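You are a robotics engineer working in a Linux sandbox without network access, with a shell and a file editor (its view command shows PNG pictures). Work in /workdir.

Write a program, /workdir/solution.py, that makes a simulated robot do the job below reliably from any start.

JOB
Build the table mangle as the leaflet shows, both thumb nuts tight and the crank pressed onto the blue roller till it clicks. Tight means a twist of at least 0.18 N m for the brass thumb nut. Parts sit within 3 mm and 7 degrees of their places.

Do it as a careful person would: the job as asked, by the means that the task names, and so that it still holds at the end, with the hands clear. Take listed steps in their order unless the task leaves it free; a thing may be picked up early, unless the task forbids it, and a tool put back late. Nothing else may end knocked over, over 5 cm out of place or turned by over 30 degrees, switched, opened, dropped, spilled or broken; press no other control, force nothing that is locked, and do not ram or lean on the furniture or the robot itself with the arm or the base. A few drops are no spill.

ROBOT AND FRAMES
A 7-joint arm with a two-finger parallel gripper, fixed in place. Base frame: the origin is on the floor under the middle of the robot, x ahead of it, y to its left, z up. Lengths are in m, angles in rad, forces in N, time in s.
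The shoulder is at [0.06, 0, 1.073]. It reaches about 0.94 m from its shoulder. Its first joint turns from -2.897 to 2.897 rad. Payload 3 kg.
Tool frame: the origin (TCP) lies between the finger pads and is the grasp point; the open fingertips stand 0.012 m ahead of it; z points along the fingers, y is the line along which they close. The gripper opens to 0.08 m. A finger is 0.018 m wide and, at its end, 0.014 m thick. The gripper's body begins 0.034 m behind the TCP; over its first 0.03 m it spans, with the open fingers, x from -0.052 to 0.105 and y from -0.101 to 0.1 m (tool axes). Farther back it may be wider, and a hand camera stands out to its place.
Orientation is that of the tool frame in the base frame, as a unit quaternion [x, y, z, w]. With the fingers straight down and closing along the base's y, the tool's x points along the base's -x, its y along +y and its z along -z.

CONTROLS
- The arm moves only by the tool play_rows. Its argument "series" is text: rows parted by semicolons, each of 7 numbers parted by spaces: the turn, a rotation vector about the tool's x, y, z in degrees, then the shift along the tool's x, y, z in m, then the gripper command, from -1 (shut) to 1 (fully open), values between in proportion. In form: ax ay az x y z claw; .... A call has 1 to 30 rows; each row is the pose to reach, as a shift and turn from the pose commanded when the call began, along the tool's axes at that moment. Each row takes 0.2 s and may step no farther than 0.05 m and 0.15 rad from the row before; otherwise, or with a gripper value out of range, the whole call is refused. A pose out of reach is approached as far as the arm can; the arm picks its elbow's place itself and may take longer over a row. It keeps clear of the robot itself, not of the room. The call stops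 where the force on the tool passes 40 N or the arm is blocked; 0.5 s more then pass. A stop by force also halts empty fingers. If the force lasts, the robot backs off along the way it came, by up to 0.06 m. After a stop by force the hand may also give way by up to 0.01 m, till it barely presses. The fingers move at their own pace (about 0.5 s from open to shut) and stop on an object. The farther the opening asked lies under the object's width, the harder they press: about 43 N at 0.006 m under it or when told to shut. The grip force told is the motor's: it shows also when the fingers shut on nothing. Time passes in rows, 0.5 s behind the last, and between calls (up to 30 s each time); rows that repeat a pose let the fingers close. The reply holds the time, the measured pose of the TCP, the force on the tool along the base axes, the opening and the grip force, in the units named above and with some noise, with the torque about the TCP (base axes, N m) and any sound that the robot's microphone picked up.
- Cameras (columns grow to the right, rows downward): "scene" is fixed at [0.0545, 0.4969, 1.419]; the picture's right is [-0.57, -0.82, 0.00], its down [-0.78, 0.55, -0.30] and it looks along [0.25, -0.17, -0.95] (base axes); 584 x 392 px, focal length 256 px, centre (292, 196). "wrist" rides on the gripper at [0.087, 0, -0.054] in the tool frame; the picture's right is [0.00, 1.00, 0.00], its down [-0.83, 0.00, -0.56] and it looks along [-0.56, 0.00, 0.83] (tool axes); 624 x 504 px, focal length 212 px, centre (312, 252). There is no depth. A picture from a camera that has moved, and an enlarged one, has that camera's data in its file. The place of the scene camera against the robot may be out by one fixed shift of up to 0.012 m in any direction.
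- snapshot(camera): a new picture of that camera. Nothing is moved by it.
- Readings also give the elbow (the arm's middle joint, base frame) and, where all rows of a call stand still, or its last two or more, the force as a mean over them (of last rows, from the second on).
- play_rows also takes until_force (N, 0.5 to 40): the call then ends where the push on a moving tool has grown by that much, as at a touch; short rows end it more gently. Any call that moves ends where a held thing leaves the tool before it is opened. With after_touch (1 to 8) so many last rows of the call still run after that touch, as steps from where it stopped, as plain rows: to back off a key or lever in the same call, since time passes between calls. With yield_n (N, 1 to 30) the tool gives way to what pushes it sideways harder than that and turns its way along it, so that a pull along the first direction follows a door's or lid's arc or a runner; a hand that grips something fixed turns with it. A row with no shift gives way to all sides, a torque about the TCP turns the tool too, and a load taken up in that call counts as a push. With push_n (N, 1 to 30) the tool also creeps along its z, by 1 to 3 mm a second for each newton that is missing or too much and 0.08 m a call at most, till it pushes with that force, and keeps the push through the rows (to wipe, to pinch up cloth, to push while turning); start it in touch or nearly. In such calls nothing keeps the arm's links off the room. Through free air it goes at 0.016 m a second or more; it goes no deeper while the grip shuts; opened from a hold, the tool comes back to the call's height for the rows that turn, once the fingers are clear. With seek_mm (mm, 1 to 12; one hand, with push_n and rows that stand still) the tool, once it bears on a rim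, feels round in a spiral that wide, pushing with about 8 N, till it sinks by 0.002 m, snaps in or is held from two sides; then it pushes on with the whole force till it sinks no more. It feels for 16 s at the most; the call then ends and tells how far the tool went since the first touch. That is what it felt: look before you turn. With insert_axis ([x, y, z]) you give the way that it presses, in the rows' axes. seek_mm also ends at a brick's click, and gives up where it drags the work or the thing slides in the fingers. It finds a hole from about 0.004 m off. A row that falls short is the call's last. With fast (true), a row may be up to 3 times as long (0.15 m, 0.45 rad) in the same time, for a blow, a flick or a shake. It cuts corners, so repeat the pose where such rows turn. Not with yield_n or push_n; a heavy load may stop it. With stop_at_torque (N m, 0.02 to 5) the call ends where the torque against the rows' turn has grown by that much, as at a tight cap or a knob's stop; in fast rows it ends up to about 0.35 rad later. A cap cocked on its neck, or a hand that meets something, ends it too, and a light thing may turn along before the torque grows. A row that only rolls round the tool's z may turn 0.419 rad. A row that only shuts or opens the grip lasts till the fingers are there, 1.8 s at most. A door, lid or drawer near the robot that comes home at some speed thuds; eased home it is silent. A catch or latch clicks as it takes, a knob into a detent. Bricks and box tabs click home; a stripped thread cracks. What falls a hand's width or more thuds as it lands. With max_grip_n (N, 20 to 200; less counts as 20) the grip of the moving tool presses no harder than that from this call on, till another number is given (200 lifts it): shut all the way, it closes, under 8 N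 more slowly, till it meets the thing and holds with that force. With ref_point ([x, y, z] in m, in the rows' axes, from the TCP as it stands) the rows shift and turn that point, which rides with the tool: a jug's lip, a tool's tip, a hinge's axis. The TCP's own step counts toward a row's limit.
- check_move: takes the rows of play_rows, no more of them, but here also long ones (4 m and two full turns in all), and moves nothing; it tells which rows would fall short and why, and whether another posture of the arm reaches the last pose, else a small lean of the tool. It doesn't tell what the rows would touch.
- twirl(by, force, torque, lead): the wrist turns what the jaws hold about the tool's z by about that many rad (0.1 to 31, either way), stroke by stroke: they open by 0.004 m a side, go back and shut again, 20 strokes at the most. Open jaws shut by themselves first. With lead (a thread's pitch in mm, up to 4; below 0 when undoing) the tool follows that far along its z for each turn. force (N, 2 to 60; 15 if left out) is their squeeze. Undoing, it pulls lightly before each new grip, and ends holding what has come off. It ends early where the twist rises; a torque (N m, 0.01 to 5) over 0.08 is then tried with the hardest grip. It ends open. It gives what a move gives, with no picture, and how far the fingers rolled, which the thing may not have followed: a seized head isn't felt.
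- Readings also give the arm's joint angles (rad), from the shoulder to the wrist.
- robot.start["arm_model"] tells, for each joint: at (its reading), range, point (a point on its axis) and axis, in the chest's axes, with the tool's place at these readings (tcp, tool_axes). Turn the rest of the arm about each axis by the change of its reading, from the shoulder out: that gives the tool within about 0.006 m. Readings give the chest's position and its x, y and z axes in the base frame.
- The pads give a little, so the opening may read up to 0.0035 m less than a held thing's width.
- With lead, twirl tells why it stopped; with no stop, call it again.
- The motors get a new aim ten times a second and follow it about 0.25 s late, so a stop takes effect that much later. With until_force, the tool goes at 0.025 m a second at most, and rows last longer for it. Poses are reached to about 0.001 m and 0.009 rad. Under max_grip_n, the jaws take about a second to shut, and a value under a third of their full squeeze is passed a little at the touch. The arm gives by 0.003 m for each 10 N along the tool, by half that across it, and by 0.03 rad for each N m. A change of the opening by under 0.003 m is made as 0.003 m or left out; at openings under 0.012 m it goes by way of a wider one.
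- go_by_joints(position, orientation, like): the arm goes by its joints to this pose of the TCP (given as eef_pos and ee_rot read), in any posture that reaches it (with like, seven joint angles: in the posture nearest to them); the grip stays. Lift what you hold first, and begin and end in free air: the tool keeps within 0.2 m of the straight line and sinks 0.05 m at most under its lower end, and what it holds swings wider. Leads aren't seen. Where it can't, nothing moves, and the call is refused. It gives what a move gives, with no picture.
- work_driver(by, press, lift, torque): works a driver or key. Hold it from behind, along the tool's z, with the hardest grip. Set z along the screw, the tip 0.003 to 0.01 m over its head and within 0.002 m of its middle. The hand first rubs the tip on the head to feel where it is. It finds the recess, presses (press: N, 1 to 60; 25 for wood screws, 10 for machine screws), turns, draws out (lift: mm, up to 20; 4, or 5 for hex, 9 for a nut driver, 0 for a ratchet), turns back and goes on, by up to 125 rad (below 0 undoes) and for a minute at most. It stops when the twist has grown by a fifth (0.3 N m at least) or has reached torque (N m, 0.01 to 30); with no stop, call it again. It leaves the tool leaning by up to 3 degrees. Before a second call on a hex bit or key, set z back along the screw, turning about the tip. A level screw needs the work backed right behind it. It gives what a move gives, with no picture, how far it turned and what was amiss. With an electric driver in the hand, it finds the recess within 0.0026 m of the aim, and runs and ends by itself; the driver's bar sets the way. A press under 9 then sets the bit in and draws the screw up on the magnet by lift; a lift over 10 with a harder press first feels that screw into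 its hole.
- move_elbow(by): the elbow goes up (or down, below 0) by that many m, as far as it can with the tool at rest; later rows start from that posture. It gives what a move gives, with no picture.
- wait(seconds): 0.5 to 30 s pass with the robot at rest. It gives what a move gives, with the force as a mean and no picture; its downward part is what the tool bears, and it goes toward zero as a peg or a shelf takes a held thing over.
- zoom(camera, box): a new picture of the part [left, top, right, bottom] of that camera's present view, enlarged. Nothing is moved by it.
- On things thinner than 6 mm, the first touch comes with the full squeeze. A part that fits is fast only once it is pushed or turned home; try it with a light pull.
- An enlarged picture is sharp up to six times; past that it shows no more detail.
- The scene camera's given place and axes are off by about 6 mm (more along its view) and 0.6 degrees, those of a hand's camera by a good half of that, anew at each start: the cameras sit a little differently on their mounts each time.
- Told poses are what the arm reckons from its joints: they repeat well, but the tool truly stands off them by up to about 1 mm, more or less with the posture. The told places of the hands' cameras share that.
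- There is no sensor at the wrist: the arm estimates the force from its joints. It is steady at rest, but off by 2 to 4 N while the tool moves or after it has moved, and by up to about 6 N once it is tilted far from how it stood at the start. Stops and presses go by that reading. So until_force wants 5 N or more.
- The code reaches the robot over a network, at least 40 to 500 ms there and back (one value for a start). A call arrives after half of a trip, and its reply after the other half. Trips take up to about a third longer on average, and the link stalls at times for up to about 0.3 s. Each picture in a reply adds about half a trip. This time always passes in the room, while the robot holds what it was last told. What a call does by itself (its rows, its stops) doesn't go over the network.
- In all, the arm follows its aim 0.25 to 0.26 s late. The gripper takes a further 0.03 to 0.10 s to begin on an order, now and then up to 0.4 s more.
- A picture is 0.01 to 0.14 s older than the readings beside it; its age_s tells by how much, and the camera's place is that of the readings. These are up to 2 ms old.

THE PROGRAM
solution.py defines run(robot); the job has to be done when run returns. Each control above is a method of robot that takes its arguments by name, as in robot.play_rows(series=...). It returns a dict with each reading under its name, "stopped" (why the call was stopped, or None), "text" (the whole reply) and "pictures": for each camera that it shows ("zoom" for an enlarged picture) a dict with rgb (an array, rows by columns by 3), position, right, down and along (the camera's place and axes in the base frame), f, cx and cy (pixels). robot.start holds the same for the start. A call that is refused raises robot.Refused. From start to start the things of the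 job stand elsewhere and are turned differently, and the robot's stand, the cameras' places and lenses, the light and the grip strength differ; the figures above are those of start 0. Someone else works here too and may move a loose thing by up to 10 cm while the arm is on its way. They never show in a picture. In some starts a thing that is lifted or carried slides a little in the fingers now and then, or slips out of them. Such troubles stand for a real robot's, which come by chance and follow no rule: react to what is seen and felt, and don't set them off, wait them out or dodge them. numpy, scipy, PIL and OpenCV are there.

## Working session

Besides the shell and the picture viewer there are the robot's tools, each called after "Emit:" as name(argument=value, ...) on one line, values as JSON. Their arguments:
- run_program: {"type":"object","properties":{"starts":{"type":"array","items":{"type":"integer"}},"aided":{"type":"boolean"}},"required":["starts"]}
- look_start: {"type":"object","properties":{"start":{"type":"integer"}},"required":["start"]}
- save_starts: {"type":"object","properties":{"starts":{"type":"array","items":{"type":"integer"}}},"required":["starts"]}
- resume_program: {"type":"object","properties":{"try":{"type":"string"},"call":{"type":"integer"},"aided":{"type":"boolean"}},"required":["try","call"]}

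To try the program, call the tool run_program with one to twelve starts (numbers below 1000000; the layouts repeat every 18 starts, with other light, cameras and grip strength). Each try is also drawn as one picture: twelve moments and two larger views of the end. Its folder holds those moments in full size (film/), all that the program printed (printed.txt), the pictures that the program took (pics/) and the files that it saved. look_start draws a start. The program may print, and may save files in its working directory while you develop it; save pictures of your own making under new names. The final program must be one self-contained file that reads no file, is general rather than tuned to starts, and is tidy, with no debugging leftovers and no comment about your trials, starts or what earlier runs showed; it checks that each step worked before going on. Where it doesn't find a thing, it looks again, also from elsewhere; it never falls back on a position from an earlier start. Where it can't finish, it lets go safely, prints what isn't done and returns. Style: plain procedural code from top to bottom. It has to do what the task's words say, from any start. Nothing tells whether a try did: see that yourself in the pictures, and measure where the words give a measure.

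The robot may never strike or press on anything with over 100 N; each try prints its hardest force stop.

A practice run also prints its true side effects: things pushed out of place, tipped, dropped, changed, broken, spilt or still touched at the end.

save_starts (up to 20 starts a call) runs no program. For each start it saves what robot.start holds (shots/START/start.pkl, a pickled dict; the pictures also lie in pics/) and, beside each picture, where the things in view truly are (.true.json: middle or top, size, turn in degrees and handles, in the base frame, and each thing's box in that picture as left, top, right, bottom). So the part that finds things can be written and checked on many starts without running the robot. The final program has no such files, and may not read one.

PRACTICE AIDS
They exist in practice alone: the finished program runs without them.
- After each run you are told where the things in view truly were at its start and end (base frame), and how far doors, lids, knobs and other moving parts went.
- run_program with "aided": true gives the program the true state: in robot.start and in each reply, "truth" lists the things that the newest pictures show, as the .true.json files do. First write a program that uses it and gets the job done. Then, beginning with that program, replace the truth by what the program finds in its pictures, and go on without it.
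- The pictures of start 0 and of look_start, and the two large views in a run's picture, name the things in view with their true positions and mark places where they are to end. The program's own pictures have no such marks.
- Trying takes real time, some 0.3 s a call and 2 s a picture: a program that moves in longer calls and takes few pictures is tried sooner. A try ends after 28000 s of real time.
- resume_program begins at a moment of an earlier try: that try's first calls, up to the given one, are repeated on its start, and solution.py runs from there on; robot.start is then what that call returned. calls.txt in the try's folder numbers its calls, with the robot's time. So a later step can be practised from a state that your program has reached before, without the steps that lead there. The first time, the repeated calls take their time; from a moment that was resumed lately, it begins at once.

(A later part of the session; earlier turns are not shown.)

```bash
cd /workdir && cat src/40_see.py src/45_frame.py src/50_find.py
```

```text
# ---------------------------------------------------------------- pictures, and fitting shapes to their edges

WRIST_SIZE = np.array([624, 504])


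@cache
def hand_shapes(opening):
    pads, fingers = hand_solids(opening)
    return make_shape(pads, 0.8), make_shape(fingers, 2.5)


def as_view(picture):
    """A picture with its camera's pose; for the hand's camera that is set right by the measured mount."""
    axes = Rotation.from_matrix(np.c_[picture["right"], picture["down"], picture["along"]]).as_matrix()
    told = pose(picture["position"], axes)
    tool = told @ inv(CAMERA)
    pads, fingers = hand_shapes(round(state.width, 1))
    return SimpleNamespace(rgb=picture["rgb"], soft=cv2.GaussianBlur(picture["rgb"].astype(np.float32), (0, 0), 0.8),
                           told=told, camera=told @ state.mount, tool=tool, f=picture["f"], pads=pads,
                           centre=np.array([picture["cx"], picture["cy"]]), screens=[(fingers, tool), (BODY, tool)])


def project(view, points):
    Q = apply(inv(view.camera), points)
    return Q[..., :2] / np.maximum(Q[..., 2:], 0.01) * view.f + view.centre


def rays_to_height(view, pixels, z):
    """Where the pixels' rays meet the level z."""
    flat = (np.asarray(pixels) - view.centre) / view.f
    ray = np.concatenate([flat, np.ones_like(flat[..., :1])], -1) @ view.camera[:3, :3].T
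    return view.camera[:3, 3] + ray * (z - view.camera[2, 3]) / np.minimum(ray[..., 2:], -0.02)


def sample(image, pixels):
    at = (pixels - 0.5).astype(np.float32)
    return cv2.remap(image, at[..., 0], at[..., 1], cv2.INTER_LINEAR, borderMode=cv2.BORDER_REPLICATE)


def inside(view, pixels, border=4):
    return ((pixels > border) & (pixels < np.array(view.rgb.shape[1::-1]) - border)).all(-1)


def photo(points, margin=8):
    """A picture of the hand's camera, enlarged so that it just holds the points and a margin in millimetres."""
    Q = apply(inv(state.tool @ CAMERA @ state.mount), np.reshape(points, (-1, 3)))
    scale = state.focal / np.maximum(Q[:, 2:], 0.03)
    pixels = Q[:, :2] * scale + WRIST_SIZE / 2
    low = np.clip((pixels - margin * MM * scale).min(0), 0, WRIST_SIZE)
    high = np.clip((pixels + margin * MM * scale).max(0), 0, WRIST_SIZE)
    half = WRIST_SIZE / 2 * np.clip(((high - low) / WRIST_SIZE).max(), 1 / 6, 0.95)
    middle = np.clip((low + high) / 2, half, WRIST_SIZE - half)
    reply = state.robot.zoom(camera="wrist", box=[int(round(v)) for v in (*(middle - half), *(middle + half))])
    return as_view(reply["pictures"]["zoom"])


def edge_points(shape, T, view, screens):
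    """The shape's edge points that show: in the camera's frame, in pixels, and their normals in the picture."""
    index = seen_edges(shape, T, view.camera[:3, 3], screens)
    to_camera = inv(view.camera) @ T
    Q = apply(to_camera, shape["p"][index])
    flat = Q[:, :2] / np.maximum(Q[:, 2:], 0.01)
    along = shape["along"][index] @ to_camera[:3, :3].T
    normal = unit(along[:, :2] - flat * along[:, 2:])[:, ::-1] * [-1, 1]
    pixels = flat * view.f + view.centre
    keep = inside(view, pixels) & (Q[:, 2] > 0.02)
    return Q[keep], pixels[keep], normal[keep]


def nearest_edges(view, pixels, normal, reach):
    """How many pixels along its normal each point lies from a picture edge, and that edge's contrast."""
    steps = np.arange(-reach - 2, reach + 3)
    across = pixels[:, None] + steps[None, :, None] * normal[:, None]
    sideways = normal[:, None, ::-1] * [-1, 1]
    profile = sum(sample(view.soft, across + k * sideways) for k in (-2, 0, 2)) / 3
    slope = np.linalg.norm(profile[:, 2:] - profile[:, :-2], axis=2) / 2
    before, here, after = slope[:, :-2], slope[:, 1:-1], slope[:, 2:]
    contrast = ((here >= before) & (here > after)) * here / (profile[:, 2:-2].mean(2) + 25)
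    best = (np.minimum(contrast, 0.15) * np.exp(-0.5 * (steps[2:-2] / (0.6 * reach)) ** 2)).argmax(1)
    pick = np.arange(len(best)), best
    between = 0.5 * (before - after)[pick] / np.minimum((before - 2 * here + after)[pick], -1e-6)
    return steps[2:-2][best] + np.clip(between, -0.5, 0.5), contrast[pick]


def trust(mm, degrees, axes=np.eye(3)):
    """The weight of a belief about a pose that holds to so many millimetres and degrees along the axes."""
    spread = np.r_[np.broadcast_to(mm, 3) * MM, np.radians(np.broadcast_to(degrees, 3))]
    both_axes = np.kron(np.eye(2), axes[:3, :3])
    return both_axes @ np.diag(spread ** -2.0) @ both_axes.T


def fit(shape, T, views, belief, reaches=(3, 2, 1.5, 1, 0.7, 0.5), screens=(), anchor=None):
    """Draws a shape onto the edges in the views, searching so many millimetres round it in turn.
    Gives the pose, the share of the shape's edge points that lie on a picture edge, and the pose's weight."""
    anchor = T if anchor is None else anchor
    for reach_mm in reaches:
        H, b, hits = np.zeros((6, 6)), np.zeros(6), [np.zeros(5)]
        for view in views:
            Q, pixels, normal = edge_points(shape, T, view, [*view.screens, *screens])
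            if len(Q) < 5:
                continue
            per_mm = view.f * MM / np.median(Q[:, 2])
            reach = max(3, int(reach_mm * per_mm))
            offset, contrast = nearest_edges(view, pixels, normal, reach)
            rate = np.c_[normal, -(normal * Q[:, :2]).sum(1) / Q[:, 2]] * (view.f / Q[:, 2:]) @ view.camera[:3, :3].T
            J = np.c_[rate, np.cross(apply(view.camera, Q) - T[:3, 3], rate)]
            weight = np.clip((contrast - 0.01) / 0.04, 0, 1) / (1 + (offset / (0.4 * reach)) ** 2) / 4
            H += J.T @ (J * weight[:, None])
            b += J.T @ (weight * offset)
            hits.append(np.clip((contrast - 0.015) / 0.03, 0, 1) * (np.abs(offset) < max(1.3, 0.4 * per_mm)))
        T = nudge(T, np.linalg.solve(H + belief, b + belief @ gap(anchor, T)))
    return T, np.concatenate(hits).mean(), H

def best_fit(shape, guesses, views, belief, reaches, screens=()):
    return max((fit(shape, T, views, belief, reaches, screens) for T in guesses), key=lambda result: result[1])


def silhouette(view, shape, T):
    mask = np.zeros(view.rgb.shape[:2], np.uint8)
    for solid in shape["solids"]:
        pixels = np.clip(project(view, apply(T, solid)) - 0.5, -4000, 4000)
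        cv2.fillConvexPoly(mask, cv2.convexHull(np.int32(pixels * 8)), 1, shift=3)
    return mask


def edge_maps(view, shrink):
    """For eight directions of an edge's normal, how surely one lies at each pixel of the shrunk picture."""
    small = cv2.resize(view.rgb.astype(np.float32), None, fx=1 / shrink, fy=1 / shrink, interpolation=cv2.INTER_AREA)
    small = cv2.GaussianBlur(small, (0, 0), 0.8)
    down, right = np.gradient(small, axis=(0, 1))
    a = np.arange(8)[:, None, None, None] * np.pi / 8
    slope = np.linalg.norm(np.cos(a) * right + np.sin(a) * down, axis=3)
    return np.clip((slope / (small.mean(2) + 25) - 0.02) / 0.08, 0, 1) * (slope / (slope.max(0) + 1e-6)) ** 6


def search(shape, guesses, view, cell, window, keep):
    """Slides each guess over the picture, in steps of cell and by up to window millimetres; gives the best few."""
    middle = shape["corners"].mean(0)
    if not guesses:
        return []
    per_mm = view.f * MM / np.median([apply(inv(view.camera) @ T, middle)[2] for T in guesses[::7]])
    shrink = max(1, cell * per_mm)
    reach = int(window * per_mm / shrink) + 1
    maps = np.pad(edge_maps(view, shrink), ((0, 0), (reach + 1,) * 2, (reach + 1,) * 2)).astype(np.float32)
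    slides = np.mgrid[-reach:reach + 1, -reach:reach + 1].reshape(2, -1).T
    found = []
    for T in guesses:
        _, pixels, normal = edge_points(shape, T, view, ())
        if len(pixels) < 20:
            continue
        some = np.linspace(0, len(pixels) - 1, min(len(pixels), 90)).astype(int)
        direction = np.round(np.arctan2(normal[some, 1], normal[some, 0]) * 8 / np.pi).astype(int) % 8
        column, row = (pixels[some] / shrink).astype(int).T + reach + 1
        at = np.ravel_multi_index((direction, row, column), maps.shape)
        scores = maps.ravel()[at[:, None] + slides @ [1, maps.shape[2]]].mean(0)
        centre = apply(T, middle)
        moved = rays_to_height(view, project(view, centre) + slides[scores.argmax()] * shrink, centre[2])
        found.append((scores.max(), pose(moved - centre) @ T))
    return [T for _, T in sorted(found, key=lambda item: -item[0])[:keep]]

# ---------------------------------------------------------------- finding the frame and measuring the camera's mount

def frame_guesses(view):
    """Poses that the frame may have, going by the largest red patches in a view from well above it."""
    r, g, b = np.moveaxis(view.soft + 8, -1, 0)
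    red = (r > 1.55 * g) & (np.abs(g - b) < 0.3 * (r - g))
    red = cv2.erode(red.astype(np.uint8), np.ones((13, 13), np.uint8))
    rows, columns = np.nonzero(red)
    cells, counts = np.unique(np.c_[columns, rows] // 36, axis=0, return_counts=True)
    seeds = (cells[np.argsort(-counts)[:8]] + 0.5) * 36
    return [pose(rays_to_height(view, seed, view.camera[2, 3] - depth)) @ turn(Z, yaw)
            for seed in seeds for depth in (0.41, 0.45, 0.49) for yaw in range(0, 360, 8)]


def adjust_mount(frame_fits, pad_fits):
    """Sets the camera's mount and the frame's pose so that all the fits, each a (view, pose, weight), agree."""
    terms = []
    for fits, doubt in (frame_fits, trust(0.5, 0.08)), (pad_fits, trust(0.1, 0.5)):
        for view, T, H in fits:
            weight = np.linalg.inv(np.linalg.inv(H + trust(50, 20)) + np.linalg.inv(doubt))
            terms.append((view, inv(view.camera) @ T, np.linalg.cholesky(weight).T, fits is pad_fits))

    def misses(d):
        mount, frame = nudge(np.eye(4), d[:6]), nudge(state.frame, d[6:])
        rows = [root @ gap(view.told @ mount @ seen, view.tool if pads else frame) for view, seen, root, pads in terms]
        return np.concatenate(rows + [np.sqrt(trust(4, 0.5)) @ d[:6], frame[:2, 2] / np.radians(0.02)])

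    d = least_squares(misses, np.zeros(12), x_scale=MM).x
    state.mount, state.frame = nudge(np.eye(4), d[:6]), nudge(state.frame, d[6:])
    return misses(d)


def calibrate(frame_views, pad_views):
    """Measures the mount from views of the frame and of the finger pads; gives the worst share of edges found."""
    frame_fits, pad_fits, shares = [], [], []
    for wide in True, False, False:
        shares.clear()
        for fits, views in (frame_fits, frame_views), (pad_fits, pad_views):
            fits.clear()
            for view in views:
                view.camera = view.told @ state.mount
                if views is frame_views:
                    shape, middle, offsets = FRAME, state.frame, box((-4, 4), (-4, 4), (0,))
                    belief, reaches = trust(10, 2), (8, 6, 4, 3, 2, 1.5, 1)[0 if wide else 4:]
                else:
                    view.screens = []
                    shape, middle, offsets = view.pads, view.tool, box((0,), (-2, 0, 2), range(-6, 7, 2))
                    belief, reaches = trust(3, 0.5), (2, 1.5, 1, 0.7, 0.5, 0.3)[0 if wide else 3:]
                guesses = [middle] + [middle @ shift(*offset) for offset in offsets if wide]
                T, share, H = best_fit(shape, guesses, [view], belief, reaches)
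                fits.append((view, T, H))
                shares.append(share)
            state.misses = adjust_mount(frame_fits, pad_fits)
    return shares

# ---------------------------------------------------------------- finding the loose parts

SMALL = "brass bearing", "black bearing", "thumb nut", "spring"
LARGE = "feed shelf", "gutter", "top bar", "plain roller", "blue roller", "crank"
YAWS = {"thumb nut": (0, 15), "spring": (0,), "brass bearing": range(0, 180, 12), "black bearing": range(0, 180, 12),
        "crank": range(0, 360, 8), "blue roller": range(0, 360, 4)}


def in_frame(points):
    """Points in the frame's millimetres."""
    return apply(inv(state.frame), points) / MM


def middle_of(name):
    return SHAPES[name]["span"].mean(0)


def ground_at(points):
    """The height of the board or the table under the points."""
    flat = in_frame(points)[..., :2]
    on_board = ((flat > BOARD_SPAN[:, 0]) & (flat < BOARD_SPAN[:, 1])).all(-1)
    return state.frame[2, 3] - BOARD_HEIGHT * MM * ~on_board


def resting(name, T, spot):
    """The part, turned like T, let down with its middle over a spot."""
    T = pose(spot - T[:3, :3] @ middle_of(name), T[:3, :3])
    corners = apply(T, SHAPES[name]["corners"])
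    return pose([0, 0, (ground_at(corners) - corners[:, 2]).max()]) @ T


def usual_turns(name):
    sides = (np.eye(4), turn(X, 180)) if name == "crank" else (np.eye(4),)
    return [turn(Z, yaw) @ side for side in sides for yaw in YAWS.get(name, range(0, 180, 4))]


def all_turns(name):
    """Turns that cover every way in which a small part can lie."""
    k = np.arange(170) + 0.5
    ups = [turn(Y, np.degrees(np.arccos(1 - 2 * i / 170))) @ turn(Z, 137.508 * i) for i in k]
    if name in ("thumb nut", "spring"):
        return [inv(up) for up in ups if name != "spring" or up[2, 2] > -0.1]
    return [turn(Z, yaw) @ up for up in ups if up[2, 1] >= 0 for yaw in range(0, 360, 15)]


def board_colour(view):
    pixels = project(view, apply(state.frame, box(range(-390, 460, 15), range(-265, -60, 15), (0,)) * MM))
    return np.median(sample(view.soft, pixels[inside(view, pixels)][None])[0], axis=0)


def colour_share(name, view, T):
    """How much of the part's outline is filled with the part's colour."""
    mask = cv2.erode(silhouette(view, SHAPES[name], T), np.ones((3, 3), np.uint8)) > 0
    for screen, place in view.screens:
        mask &= silhouette(view, screen, place) == 0
    if not mask.any():
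        return 0
    r, g, b = (view.soft[mask] / state.grey).T
    warm, light = (r - b) / (r + b + 0.3), (r + g + b) / 3
    red = (r > 1.5 * g) & (np.abs(g - b) < 0.35 * (r - g))
    grey, yellow = np.abs(warm) < 0.13, ((warm > 0.13) | (warm > 0.03) & (light > 1.6)) & ~red
    return {"gutter": grey, "spring": grey, "top bar": red, "blue roller": warm < -0.13, "black bearing": grey & (light < 0.9),
            "crank": yellow | grey & (light < 0.9)}.get(name, yellow).mean()


def sharp_edges(view):
    detail = np.linalg.norm(view.soft - cv2.GaussianBlur(view.soft, (0, 0), 1.2), axis=2)
    return detail > 0.07 * (view.soft.mean(2) + 25)


def widened(mask, pixels):
    size = 2 * int(round(pixels)) + 1
    return cv2.dilate(mask.astype(np.uint8), cv2.getStructuringElement(cv2.MORPH_ELLIPSE, (size, size))) > 0


def stray_patches(view, things):
    """Patches of sharp edges on the work area that no known thing accounts for, as points just over the board."""
    per_mm = view.f * MM / (view.camera[2, 3] - state.frame[2, 3])
    known = np.zeros(view.rgb.shape[:2], np.uint8)
    rim = apply(state.frame, box(*(BOARD_SPAN + [1, -1]), (0,))[[0, 1, 3, 2]] * MM)
    rim = project(view, np.concatenate([np.linspace(a, b, 60) for a, b in zip(rim, np.roll(rim, 1, 0))]))
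    cv2.polylines(known, [np.int32(np.clip(rim, -4000, 4000))], True, 1, int(3 * per_mm) + 1)
    for shape, T in [(FRAME, state.frame), (HOLDERS, state.frame), *view.screens, *things]:
        known |= silhouette(view, shape, T)
    rows, columns = np.nonzero(sharp_edges(view) & ~widened(known, 4 * per_mm))
    points = rays_to_height(view, np.c_[columns, rows] + 0.5, state.frame[2, 3] + 8 * MM)
    x, y, _ = in_frame(points).T
    near = (np.abs(x - 30) < 500) & (y > -306) & (y < np.where(x < -200, 130, 60))
    stray = np.zeros_like(known)
    stray[rows[near], columns[near]] = 1
    count, labels = cv2.connectedComponents(widened(stray, 3.5 * per_mm).astype(np.uint8))
    patches = [points[near & (labels[rows, columns] == k)] for k in range(1, count)]
    return [p for p in patches if len(p) > 25 * per_mm ** 2]


def outline_of(patch):
    """A patch's middle, and its length and breadth in millimetres."""
    (x, y), sides, _ = cv2.minAreaRect(np.float32(patch[:, :2] / MM))
    return np.array([x * MM, y * MM, patch[0, 2]]), max(sides), min(sides)


def recognise(name, turns, spot, window, views, screens=(), keep=3):
    """The part's best pose near a spot, with the share of its edges and of its colour that the views bear out."""
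    cell = 1 if name in SMALL else 2.2
    guesses = search(SHAPES[name], [resting(name, T, spot) for T in turns], views[0], cell, window, keep)
    if not guesses:
        return None, 0, 0
    reaches = np.array([3, 2.5, 2, 1.5, 1, 0.7]) * cell
    T, share, _ = best_fit(SHAPES[name], guesses, views, trust((6, 6, 0.3), (0.1, 0.1, 8)), reaches, screens)
    leaning = best_fit(SHAPES[name], [T, *guesses], views, trust((6, 6, 3), 8 if name in SMALL else 3), reaches, screens)
    if leaning[1] > share + 0.06:
        T, share, _ = leaning
    return T, share, colour_share(name, views[0], T)


def large_parts(views, names, things):
    """The best match in the views for each of the named large parts, if it is good enough."""
    matches = []
    for view in views:
        for spot, length, _ in map(outline_of, stray_patches(view, things)):
            for name in names:
                if length > 0.5 * np.ptp(SHAPES[name]["corners"], axis=0).max() / MM:
                    others = [v for v in views if v is not view and inside(v, project(v, spot), 30)]
                    T, edges, colour = recognise(name, usual_turns(name), spot, 50, [view] + others, things, 4)
                    if state.debug>1 and edges>.45: print(view.name,name,in_frame(apply(T,middle_of(name))).round(),"%.2f %.2f"%(edges,colour))
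                    if edges > 0.45 and colour > 0.6:
                        shown = inside(view, project(view, apply(T, SHAPES[name]["p"]))).mean()
                        matches.append((edges * colour * shown, name, T))
    found = {}
    for score, name, T in sorted(matches, key=lambda match: -match[0]):
        if state.debug: print('   %s %.2f'%(name,score),in_frame(apply(T,middle_of(name))).round())
        if score > 0.35 and all(clearance(SHAPES[name], T, SHAPES[other], place) > -4 for other, place in found.items()):
            found.setdefault(name, T)
    return list(found.items())


def small_spots(views, things):
    """Where something small may lie that is not among the known things; the plainest first."""
    spots = []
    for patch in sorted((p for view in views for p in stray_patches(view, things)), key=len, reverse=True):
        spot, length, breadth = outline_of(patch)
        if length > 10 and breadth > 6 and all(np.linalg.norm(spot - other) > 18 * MM for other in spots):
            spots.append(spot)
    return spots
```

```bash
cd /workdir && cat src/55_room.py src/60_look.py src/70_grip.py
```

```text
# ---------------------------------------------------------------- room for the hand, and ways through it

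AMPLE = 30


def clearance(shape, T, other, place):
    """Millimetres between two shapes (a little less near corners), up to AMPLE; below zero they overlap."""
    least = AMPLE
    to_other = inv(place) @ T
    for moved, fixed, between in (shape, other, to_other), (other, shape, inv(to_other)):
        low, high = fixed["span"] + [[-AMPLE * MM], [AMPLE * MM]]
        corners = apply(between, moved["box"])
        if (corners.min(0) > high).any() or (corners.max(0) < low).any():
            return AMPLE
        points = apply(between, moved["skin"])
        points = points[((points > low) & (points < high)).all(1)]
        if len(points):
            least = min(least, -depth_in(fixed, points).max() / MM)
    return least


def ground():
    return [(BOARD, state.frame), (TABLE, state.frame)]


def standing(but=None):
    """All that stands on the board and the table, as (shape, pose)."""
    fixed = [(shape, state.frame) for shape in (FRAME, HOLDERS, LEAFLET)]
    return fixed + [(SHAPES[part.name], part.T) for part in state.built + state.loose if part is not but]


def least_room(shape, T, things):
    return min(clearance(shape, T, *thing) for thing in things)


def hand_room(tool, opening, but=None):
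    """The hand's least clearance; the fingers may come close to the ground and to the part named."""
    return min(least_room(PALM, tool, ground() + standing()),
               least_room(hand_shapes(round(opening))[1], tool, standing(but)))


def free_room(tool):
    """The least clearance of the hand and of what it holds."""
    things = ground() + standing()
    moving = [(PALM, tool), (hand_shapes(round(max(state.width, state.opening)))[1], tool)]
    if state.held:
        moving.append((SHAPES[state.held.name], tool @ state.held.T))
    return min(least_room(shape, T, things) for shape, T in moving)


def in_reach(*tools):
    return elbow_up(tools)[1].min() > 0.08


def way_to(goal):
    """The lowest way to a pose that keeps clear of everything: up, across and down."""
    wanted = min(18, free_room(state.aim) - 1.5, free_room(goal) - 1.5)
    lowest = max(state.aim[2, 3], goal[2, 3])
    for z in lowest, *np.arange(lowest + 0.03, max(lowest + 0.04, state.frame[2, 3] + 0.36), 0.03):
        start, end = at_height(state.aim, z), at_height(goal, z)
        if not in_reach(end):
            continue
        across = cross(start, end)
        path = line(state.aim, start, 40) + across + line(end, goal, 30)
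        steps = [T for A, B in zip([state.aim] + path, path) for T in line(A, B, 20, 8)]
        if all(free_room(T) >= wanted for T in steps):
            return path
    raise Trouble("no clear way was found")


def travel(goal):
    follow(way_to(goal))

# ---------------------------------------------------------------- looking

def pointing_down(yaw, tilt=0):
    """Fingers down, the camera's side toward the heading yaw; a tilt above zero lifts the camera's side."""
    return turn(Z, yaw) @ turn(X, 180) @ turn(Y, tilt)


def heading(v):
    return np.degrees(np.arctan2(v[1], v[0]))


def extent(name, T):
    return apply(T, SHAPES[name]["box"])


def in_sight(points, tool, but=None):
    """The share of the points that nothing hides from the hand's camera."""
    eye = (tool @ CAMERA)[:3, 3]
    hidden = np.zeros(len(points), bool)
    for shape, T in standing(but):
        if shape is not HOLDERS:
            hidden |= hidden_by(shape, apply(inv(T), points), apply(inv(T), eye))
    return 1 - hidden.mean()


def look_at(spot, radius, but=None, unlike=None):
    """Two pictures of a spot's surroundings, from two places a little apart."""
    points = spot + box((-radius, radius), (-radius, radius), (-8, 12)) * MM
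    targets = spot + box((-8, 8), (-8, 8), (6,)) * MM
    options = []
    for height in np.array([0, 45, 110]) + max(140, 1.6 * radius):
        for slant in 22, 40:
            for yaw in range(0, 360, 30):
                eye = pose(spot) @ turn(Z, yaw) @ shift(height * np.tan(np.radians(slant)), 0, height)
                pair = [eye @ shift(y=side * 0.28 * height) @ pointing_down(0) @ pose(-CAMERA[:3, 3]) for side in (1, -1)]
                options.append((height + 3 * slant, yaw, pair))
    joints, margins = elbow_up([pair for _, _, pair in options])
    costs = [cost + 25 * abs(q[6] - state.joints[6]) for (cost, _, _), q in zip(options, joints[::2])]
    for k in np.argsort(costs):
        _, yaw, pair = options[k]
        if (margins[2 * k:2 * k + 2].min() > 0.08 and (unlike is None or np.cos(np.radians(yaw - unlike)) < 0.3)
                and all(free_room(tool) > 20 and in_sight(targets, tool, but) == 1 for tool in pair)):
            views = []
            for tool in sorted(pair, key=lambda tool: distance(tool, state.aim)[0]):
                travel(tool)
                views.append(photo(points, 0))
            return views
    raise Trouble("there is no clear view of a part")


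def find_frame():
    """Looks round from above till the frame shows, then measures it and the camera's mount from three sides."""
    start = heading(state.tool[:3, 3] - state.shoulder)
    for azimuth in sorted((0, 45, -45, 90, -90), key=lambda a: abs(a - 0.5 * start)):
        above = pose(state.shoulder) @ turn(Z, azimuth) @ shift(460, 0, 50) @ pointing_down(180, 10)
        follow(cross(state.aim, above))
        view = photo(apply(above, box((-900, 900), (-900, 900), (100,)) * MM))
        guesses = search(ROUGH_FRAME, frame_guesses(view), view, 4, 50, 6)
        if not guesses:
            continue
        rough, share, _ = best_fit(FRAME, guesses, [view], trust(30, (0.3, 0.3, 8)), (14, 12, 10, 8, 6, 6))
        log('overview', azimuth, share)  # dev
        if share > 0.6 and measure_frame(pose(rough[:3, 3]) @ turn(Z, heading(rough[:, 0]))):
            return
    raise Trouble("the mangle's frame was not found")


def measure_frame(rough):
    facing = heading(state.shoulder - rough[:3, 3])
    front = heading(-rough[:, 1])
    front += 180 * (np.cos(np.radians(front - facing)) < 0)
    frame_views, pad_views = [], []
    for side in 0, -70, 70:
        tool = pose(rough[:3, 3]) @ turn(Z, front) @ shift(15, 0, 290) @ pointing_down(side)
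        if not in_reach(tool):
            return False
        follow(cross(state.aim, tool))
        frame_views.append(photo(apply(rough, FRAME["corners"]), 8 if side else 22))
        if side:
            set_opening(70 if side < 0 else 30)
            pad_views.append(photo(apply(state.tool, hand_shapes(round(state.width))[0]["corners"]), 8))
            state.opening = FULL_OPENING
        else:
            guesses = [raised(rough, z) @ shift(y=-9) @ turn(Z, half + yaw) @ shift(y=9)
                       for z in range(-36, 37, 9) for half in (0, 180) for yaw in range(-6, 7, 2)]
            guesses = search(ROUGH_FRAME, guesses, frame_views[0], 2, 30, 4)
            rough, share, _ = best_fit(FRAME, guesses, frame_views, trust(20, (1, 1, 5)), (6, 4, 3, 2, 1.5))
            if share < 0.6:
                return False
    state.frame = rough
    shares = calibrate(frame_views, pad_views)
    log('calibrated', np.round(shares, 2), 'chi %.0f' % (state.misses ** 2).sum(), g6(state.mount, np.eye(4)))  # dev
    return min(shares) > 0.5


def survey_views():
    """Three overlapping pictures of the whole board from above."""
    views = []
    for x in sorted((-270, 30, 320), key=lambda x: x * np.sign(30 - in_frame(state.tool[:3, 3])[0]) or x):
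        tools = [state.frame @ shift(x * inward, y, 360) @ pointing_down(-90, tilt) @ pose(-CAMERA[:3, 3])
                 for inward, y, tilt in ((1, -160, 20), (1, -170, 10), (0.85, -190, 0), (0.7, -220, 0))]
        travel(next((tool for tool in tools if in_reach(tool)), tools[-1]))
        views.append(photo(apply(state.frame, box((x - 225, x + 225), (-335, 110), (0,)) * MM), 0))
    return views

# ---------------------------------------------------------------- taking hold of parts and putting them down

def around(count):
    return [turn(Z, 180 * k / count)[:3, 0] for k in range(count)]


def grip_spots(name):
    """Where a part can be gripped: (point, line of closing, width, tilts of the tool, cost), in its own frame."""
    slight, wide = (0, 8, 16, -8, -16, 26), (0, 10, -10, 15, -15, 25, -25, 35, 46)
    if name in ("gutter", "plain roller", "blue roller", "top bar"):
        z, width = {"gutter": (18, 55.4), "top bar": (22.5, 13.8)}.get(name, (0, 38))
        return [((x, 0, z), Y, width, slight, abs(x) / 5) for x in (0, 12, -12, 22, -22, 31, -31)]
    if name.endswith("bearing"):
        peg = [((0, 0, 27.5), X, 9, (0, 10, -10, 15, -15), 0)] if name == "black bearing" else []
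        return peg + [((0, y, 7), X, 23, wide, abs(y)) for y in (0, 3, -3)] + [((0, 0, 7), Y, 27.8, wide, 30)]
    if name == "spring":
        return [((0, 0, z), axis, 17.6, wide, cost) for z, cost in ((18, 0), (12, 10)) for axis in around(8)]
    if name == "thumb nut":
        return [((0, 0, 10.5), turn(Z, 15)[:3, :3] @ axis, 25, wide, 0) for axis in around(6)]
    if name == "crank":
        return [((x, 0, 0), Y, 22, (16, 22, 28, -16, -22, -28), 5 - x) for x in (1, 3, 5)]
    return [((0, 0, 53), Y, 43.8, slight, 0)]


def squared_up(held, point, axis):
    """How a part lies in the hand once the jaws have closed on it along an axis through a point."""
    across = held[:3, :3] @ axis
    spot = apply(held, np.array(point) * MM)
    straight = Rotation.align_vectors([Y * np.sign(across[1])], [across])[0].as_matrix()
    return pose(spot * [1, 0, 1], straight) @ pose(-spot) @ held


def grips(part):
    """Ways to take a part as it lies, the plainest first."""
    found = []
    for point, axis, width, tilts, cost in grip_spots(part.name):
        across = part.T[:3, :3] @ axis
        if abs(across[2]) > 0.55:
            continue
        for side in 90, -90:
            for tilt in tilts:
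                tool = pose(apply(part.T, np.array(point) * MM)) @ pointing_down(heading(across) + side, tilt)
                tips = apply(tool, hand_shapes(round(width + 6))[0]["corners"])
                tool = pose([0, 0, max(0, (ground_at(tips) - tips[:, 2]).max() + 1.5 * MM)]) @ tool
                found.append(SimpleNamespace(tool=tool, point=point, axis=axis, width=width,
                                             held=squared_up(inv(tool) @ part.T, point, axis),
                                             cost=cost + abs(tilt) / 4 + 20 * abs(across[2])))
    joints, margins = elbow_up([(grip.tool, raised(grip.tool, HOVER)) for grip in found])
    for grip, q in zip(found, joints[::2]):
        grip.cost += abs(q[6] - 0.8)
    return sorted((grip for grip, margin in zip(found, margins.reshape(-1, 2)) if margin.min() > 0.08),
                  key=lambda grip: grip.cost)


HOVER = 38


def pick_room(part, grip):
    """Sets how far the jaws open for a grip, and gives the hand's clearance on the way down to it."""
    room, grip.opening = max((min(min(hand_room(raised(grip.tool, up), grip.width + 2 * play, part)
                                      for up in (0, 12)), play), grip.width + 2 * play) for play in (7, 4))
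    return room


def best_of(options, room_for, enough):
    """The option with the least cost, where each millimetre of room short of enough costs dearly."""
    best, least = None, np.inf
    for option in options:
        if option.cost >= least:
            break
        room = room_for(option)
        cost = option.cost + 6 * max(0, enough - room)
        if room > 1.5 and cost < least:
            best, least = option, cost
    return best


def seat_for(held, width, step):
    """The step's place, among its like turns, that leaves the hand most room, and that room."""
    best = None, -1
    tools = [[state.frame @ pose(step.way * back * MM) @ seat @ inv(held) for back in (0, -step.depth / 2, -step.depth)]
             for seat in step.seats]
    joints, margins = elbow_up(tools)
    for seat, path, q, margin in zip(step.seats, tools, joints[::3], margins.reshape(-1, 3)):
        if margin.min() > 0.08 and tilt_of(-path[0][:3, 2]) < step.lean:
            room = min(hand_room(tool, width + 6) for tool in path)
            room = min(room, 12) - 0.1 * abs(q[6] - 0.8)
            best = max(best, (seat, room), key=lambda option: option[1])
    return best


def plan_grip(part, step):
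    """A grip in which the part can be put in its place."""
    def room_for(grip):
        room = pick_room(part, grip)
        return min(room + 4, seat_for(grip.held, grip.width, step)[1]) if room > 1.5 else room

    return best_of(grips(part), room_for, 9)


def check_again(part):
    """A last look from just above; sets the part's pose right, or tells that it is no longer there."""
    view = photo(extent(part.name, part.T), 5)
    T, share, _ = fit(SHAPES[part.name], part.T, [view], trust((1.5, 1.5, 0.7), (0.5, 0.5, 2)), screens=standing(part))
    log('hover fit %.2f' % share, g6(T, part.T)); show(view, part.name, T)  # dev
    if share < 0.45 or distance(T, part.T)[0] > 4:
        raise Trouble("the %s is no longer where it was" % part.name)
    moved, part.T = T @ inv(part.T), T
    return moved


def look_in_hand(doubt):
    """Measures how the part lies between the fingers. It is taken to lie as believed, within the doubt,
    unless the picture clearly shows that it has slid or swung."""
    held = state.held
    if state.width < held.width - 4:
        raise Trouble("the %s has slipped out of the fingers" % held.name)
    view = photo(extent(held.name, state.tool @ held.T), 6)
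    shape, screens = SHAPES[held.name], standing()
    kept = fit(shape, view.tool @ held.T, [view], doubt, (2, 1.5, 1, 0.7, 0.5), screens)
    guesses = [view.tool @ shift(x, 0, z) @ turn(Y, a) @ held.T for x in (-3, 0, 3) for z in (0, 3) for a in (-8, 0, 8)]
    slid = best_fit(shape, guesses, [view], trust((2, 0.2, 2), (0.6, 2, 0.6), view.tool), (3, 2, 1.5, 1, 0.7, 0.5), screens)
    T, share, _ = slid if slid[1] > kept[1] + 0.14 else kept
    log('in hand %.2f/%.2f w %.1f' % (kept[1], slid[1], state.width), g6(inv(view.tool) @ kept[0], held.T), g6(inv(view.tool) @ slid[0], held.T)); show(view, held.name, T)  # dev
    if share < 0.35:
        raise Trouble("the %s does not lie in the hand as it should" % held.name)
    held.T = inv(view.tool) @ T


def pick(part, grip):
    state.opening = grip.opening
    travel(raised(grip.tool, HOVER))
    tool = check_again(part) @ grip.tool
    move(raised(tool, HOVER - 8), step=15)
    if feel(tool, -Z, 8, HOVER) > 1.5:
        move(raised(state.aim, HOVER), step=15)
        raise Trouble("the fingers met something beside the %s" % part.name)
    set_opening(0)
    log('gripped w %.1f of %.1f F' % (state.width, grip.width), state.force.round(1), g6(state.tool, tool))  # dev
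    if not -4 < state.width - grip.width < 2.5:
        set_opening(grip.opening)
        move(raised(state.aim, HOVER), step=15)
        raise Trouble("the jaws did not close on the %s" % part.name)
    state.loose.remove(part)
    state.held = SimpleNamespace(name=part.name, width=grip.width,
                                 T=squared_up(inv(state.tool) @ part.T, grip.point, grip.axis))
    look_in_hand(trust((1, 1, 0.2), (0.2, 0.2, 1)))
    move(raised(state.aim, HOVER), step=8)


def let_go(play=3):
    """Opens the jaws a little; gives the part as it was left."""
    part = Part(state.held.name, state.tool @ state.held.T)
    set_opening(state.held.width + 2 * play)
    state.held = None
    return part
```

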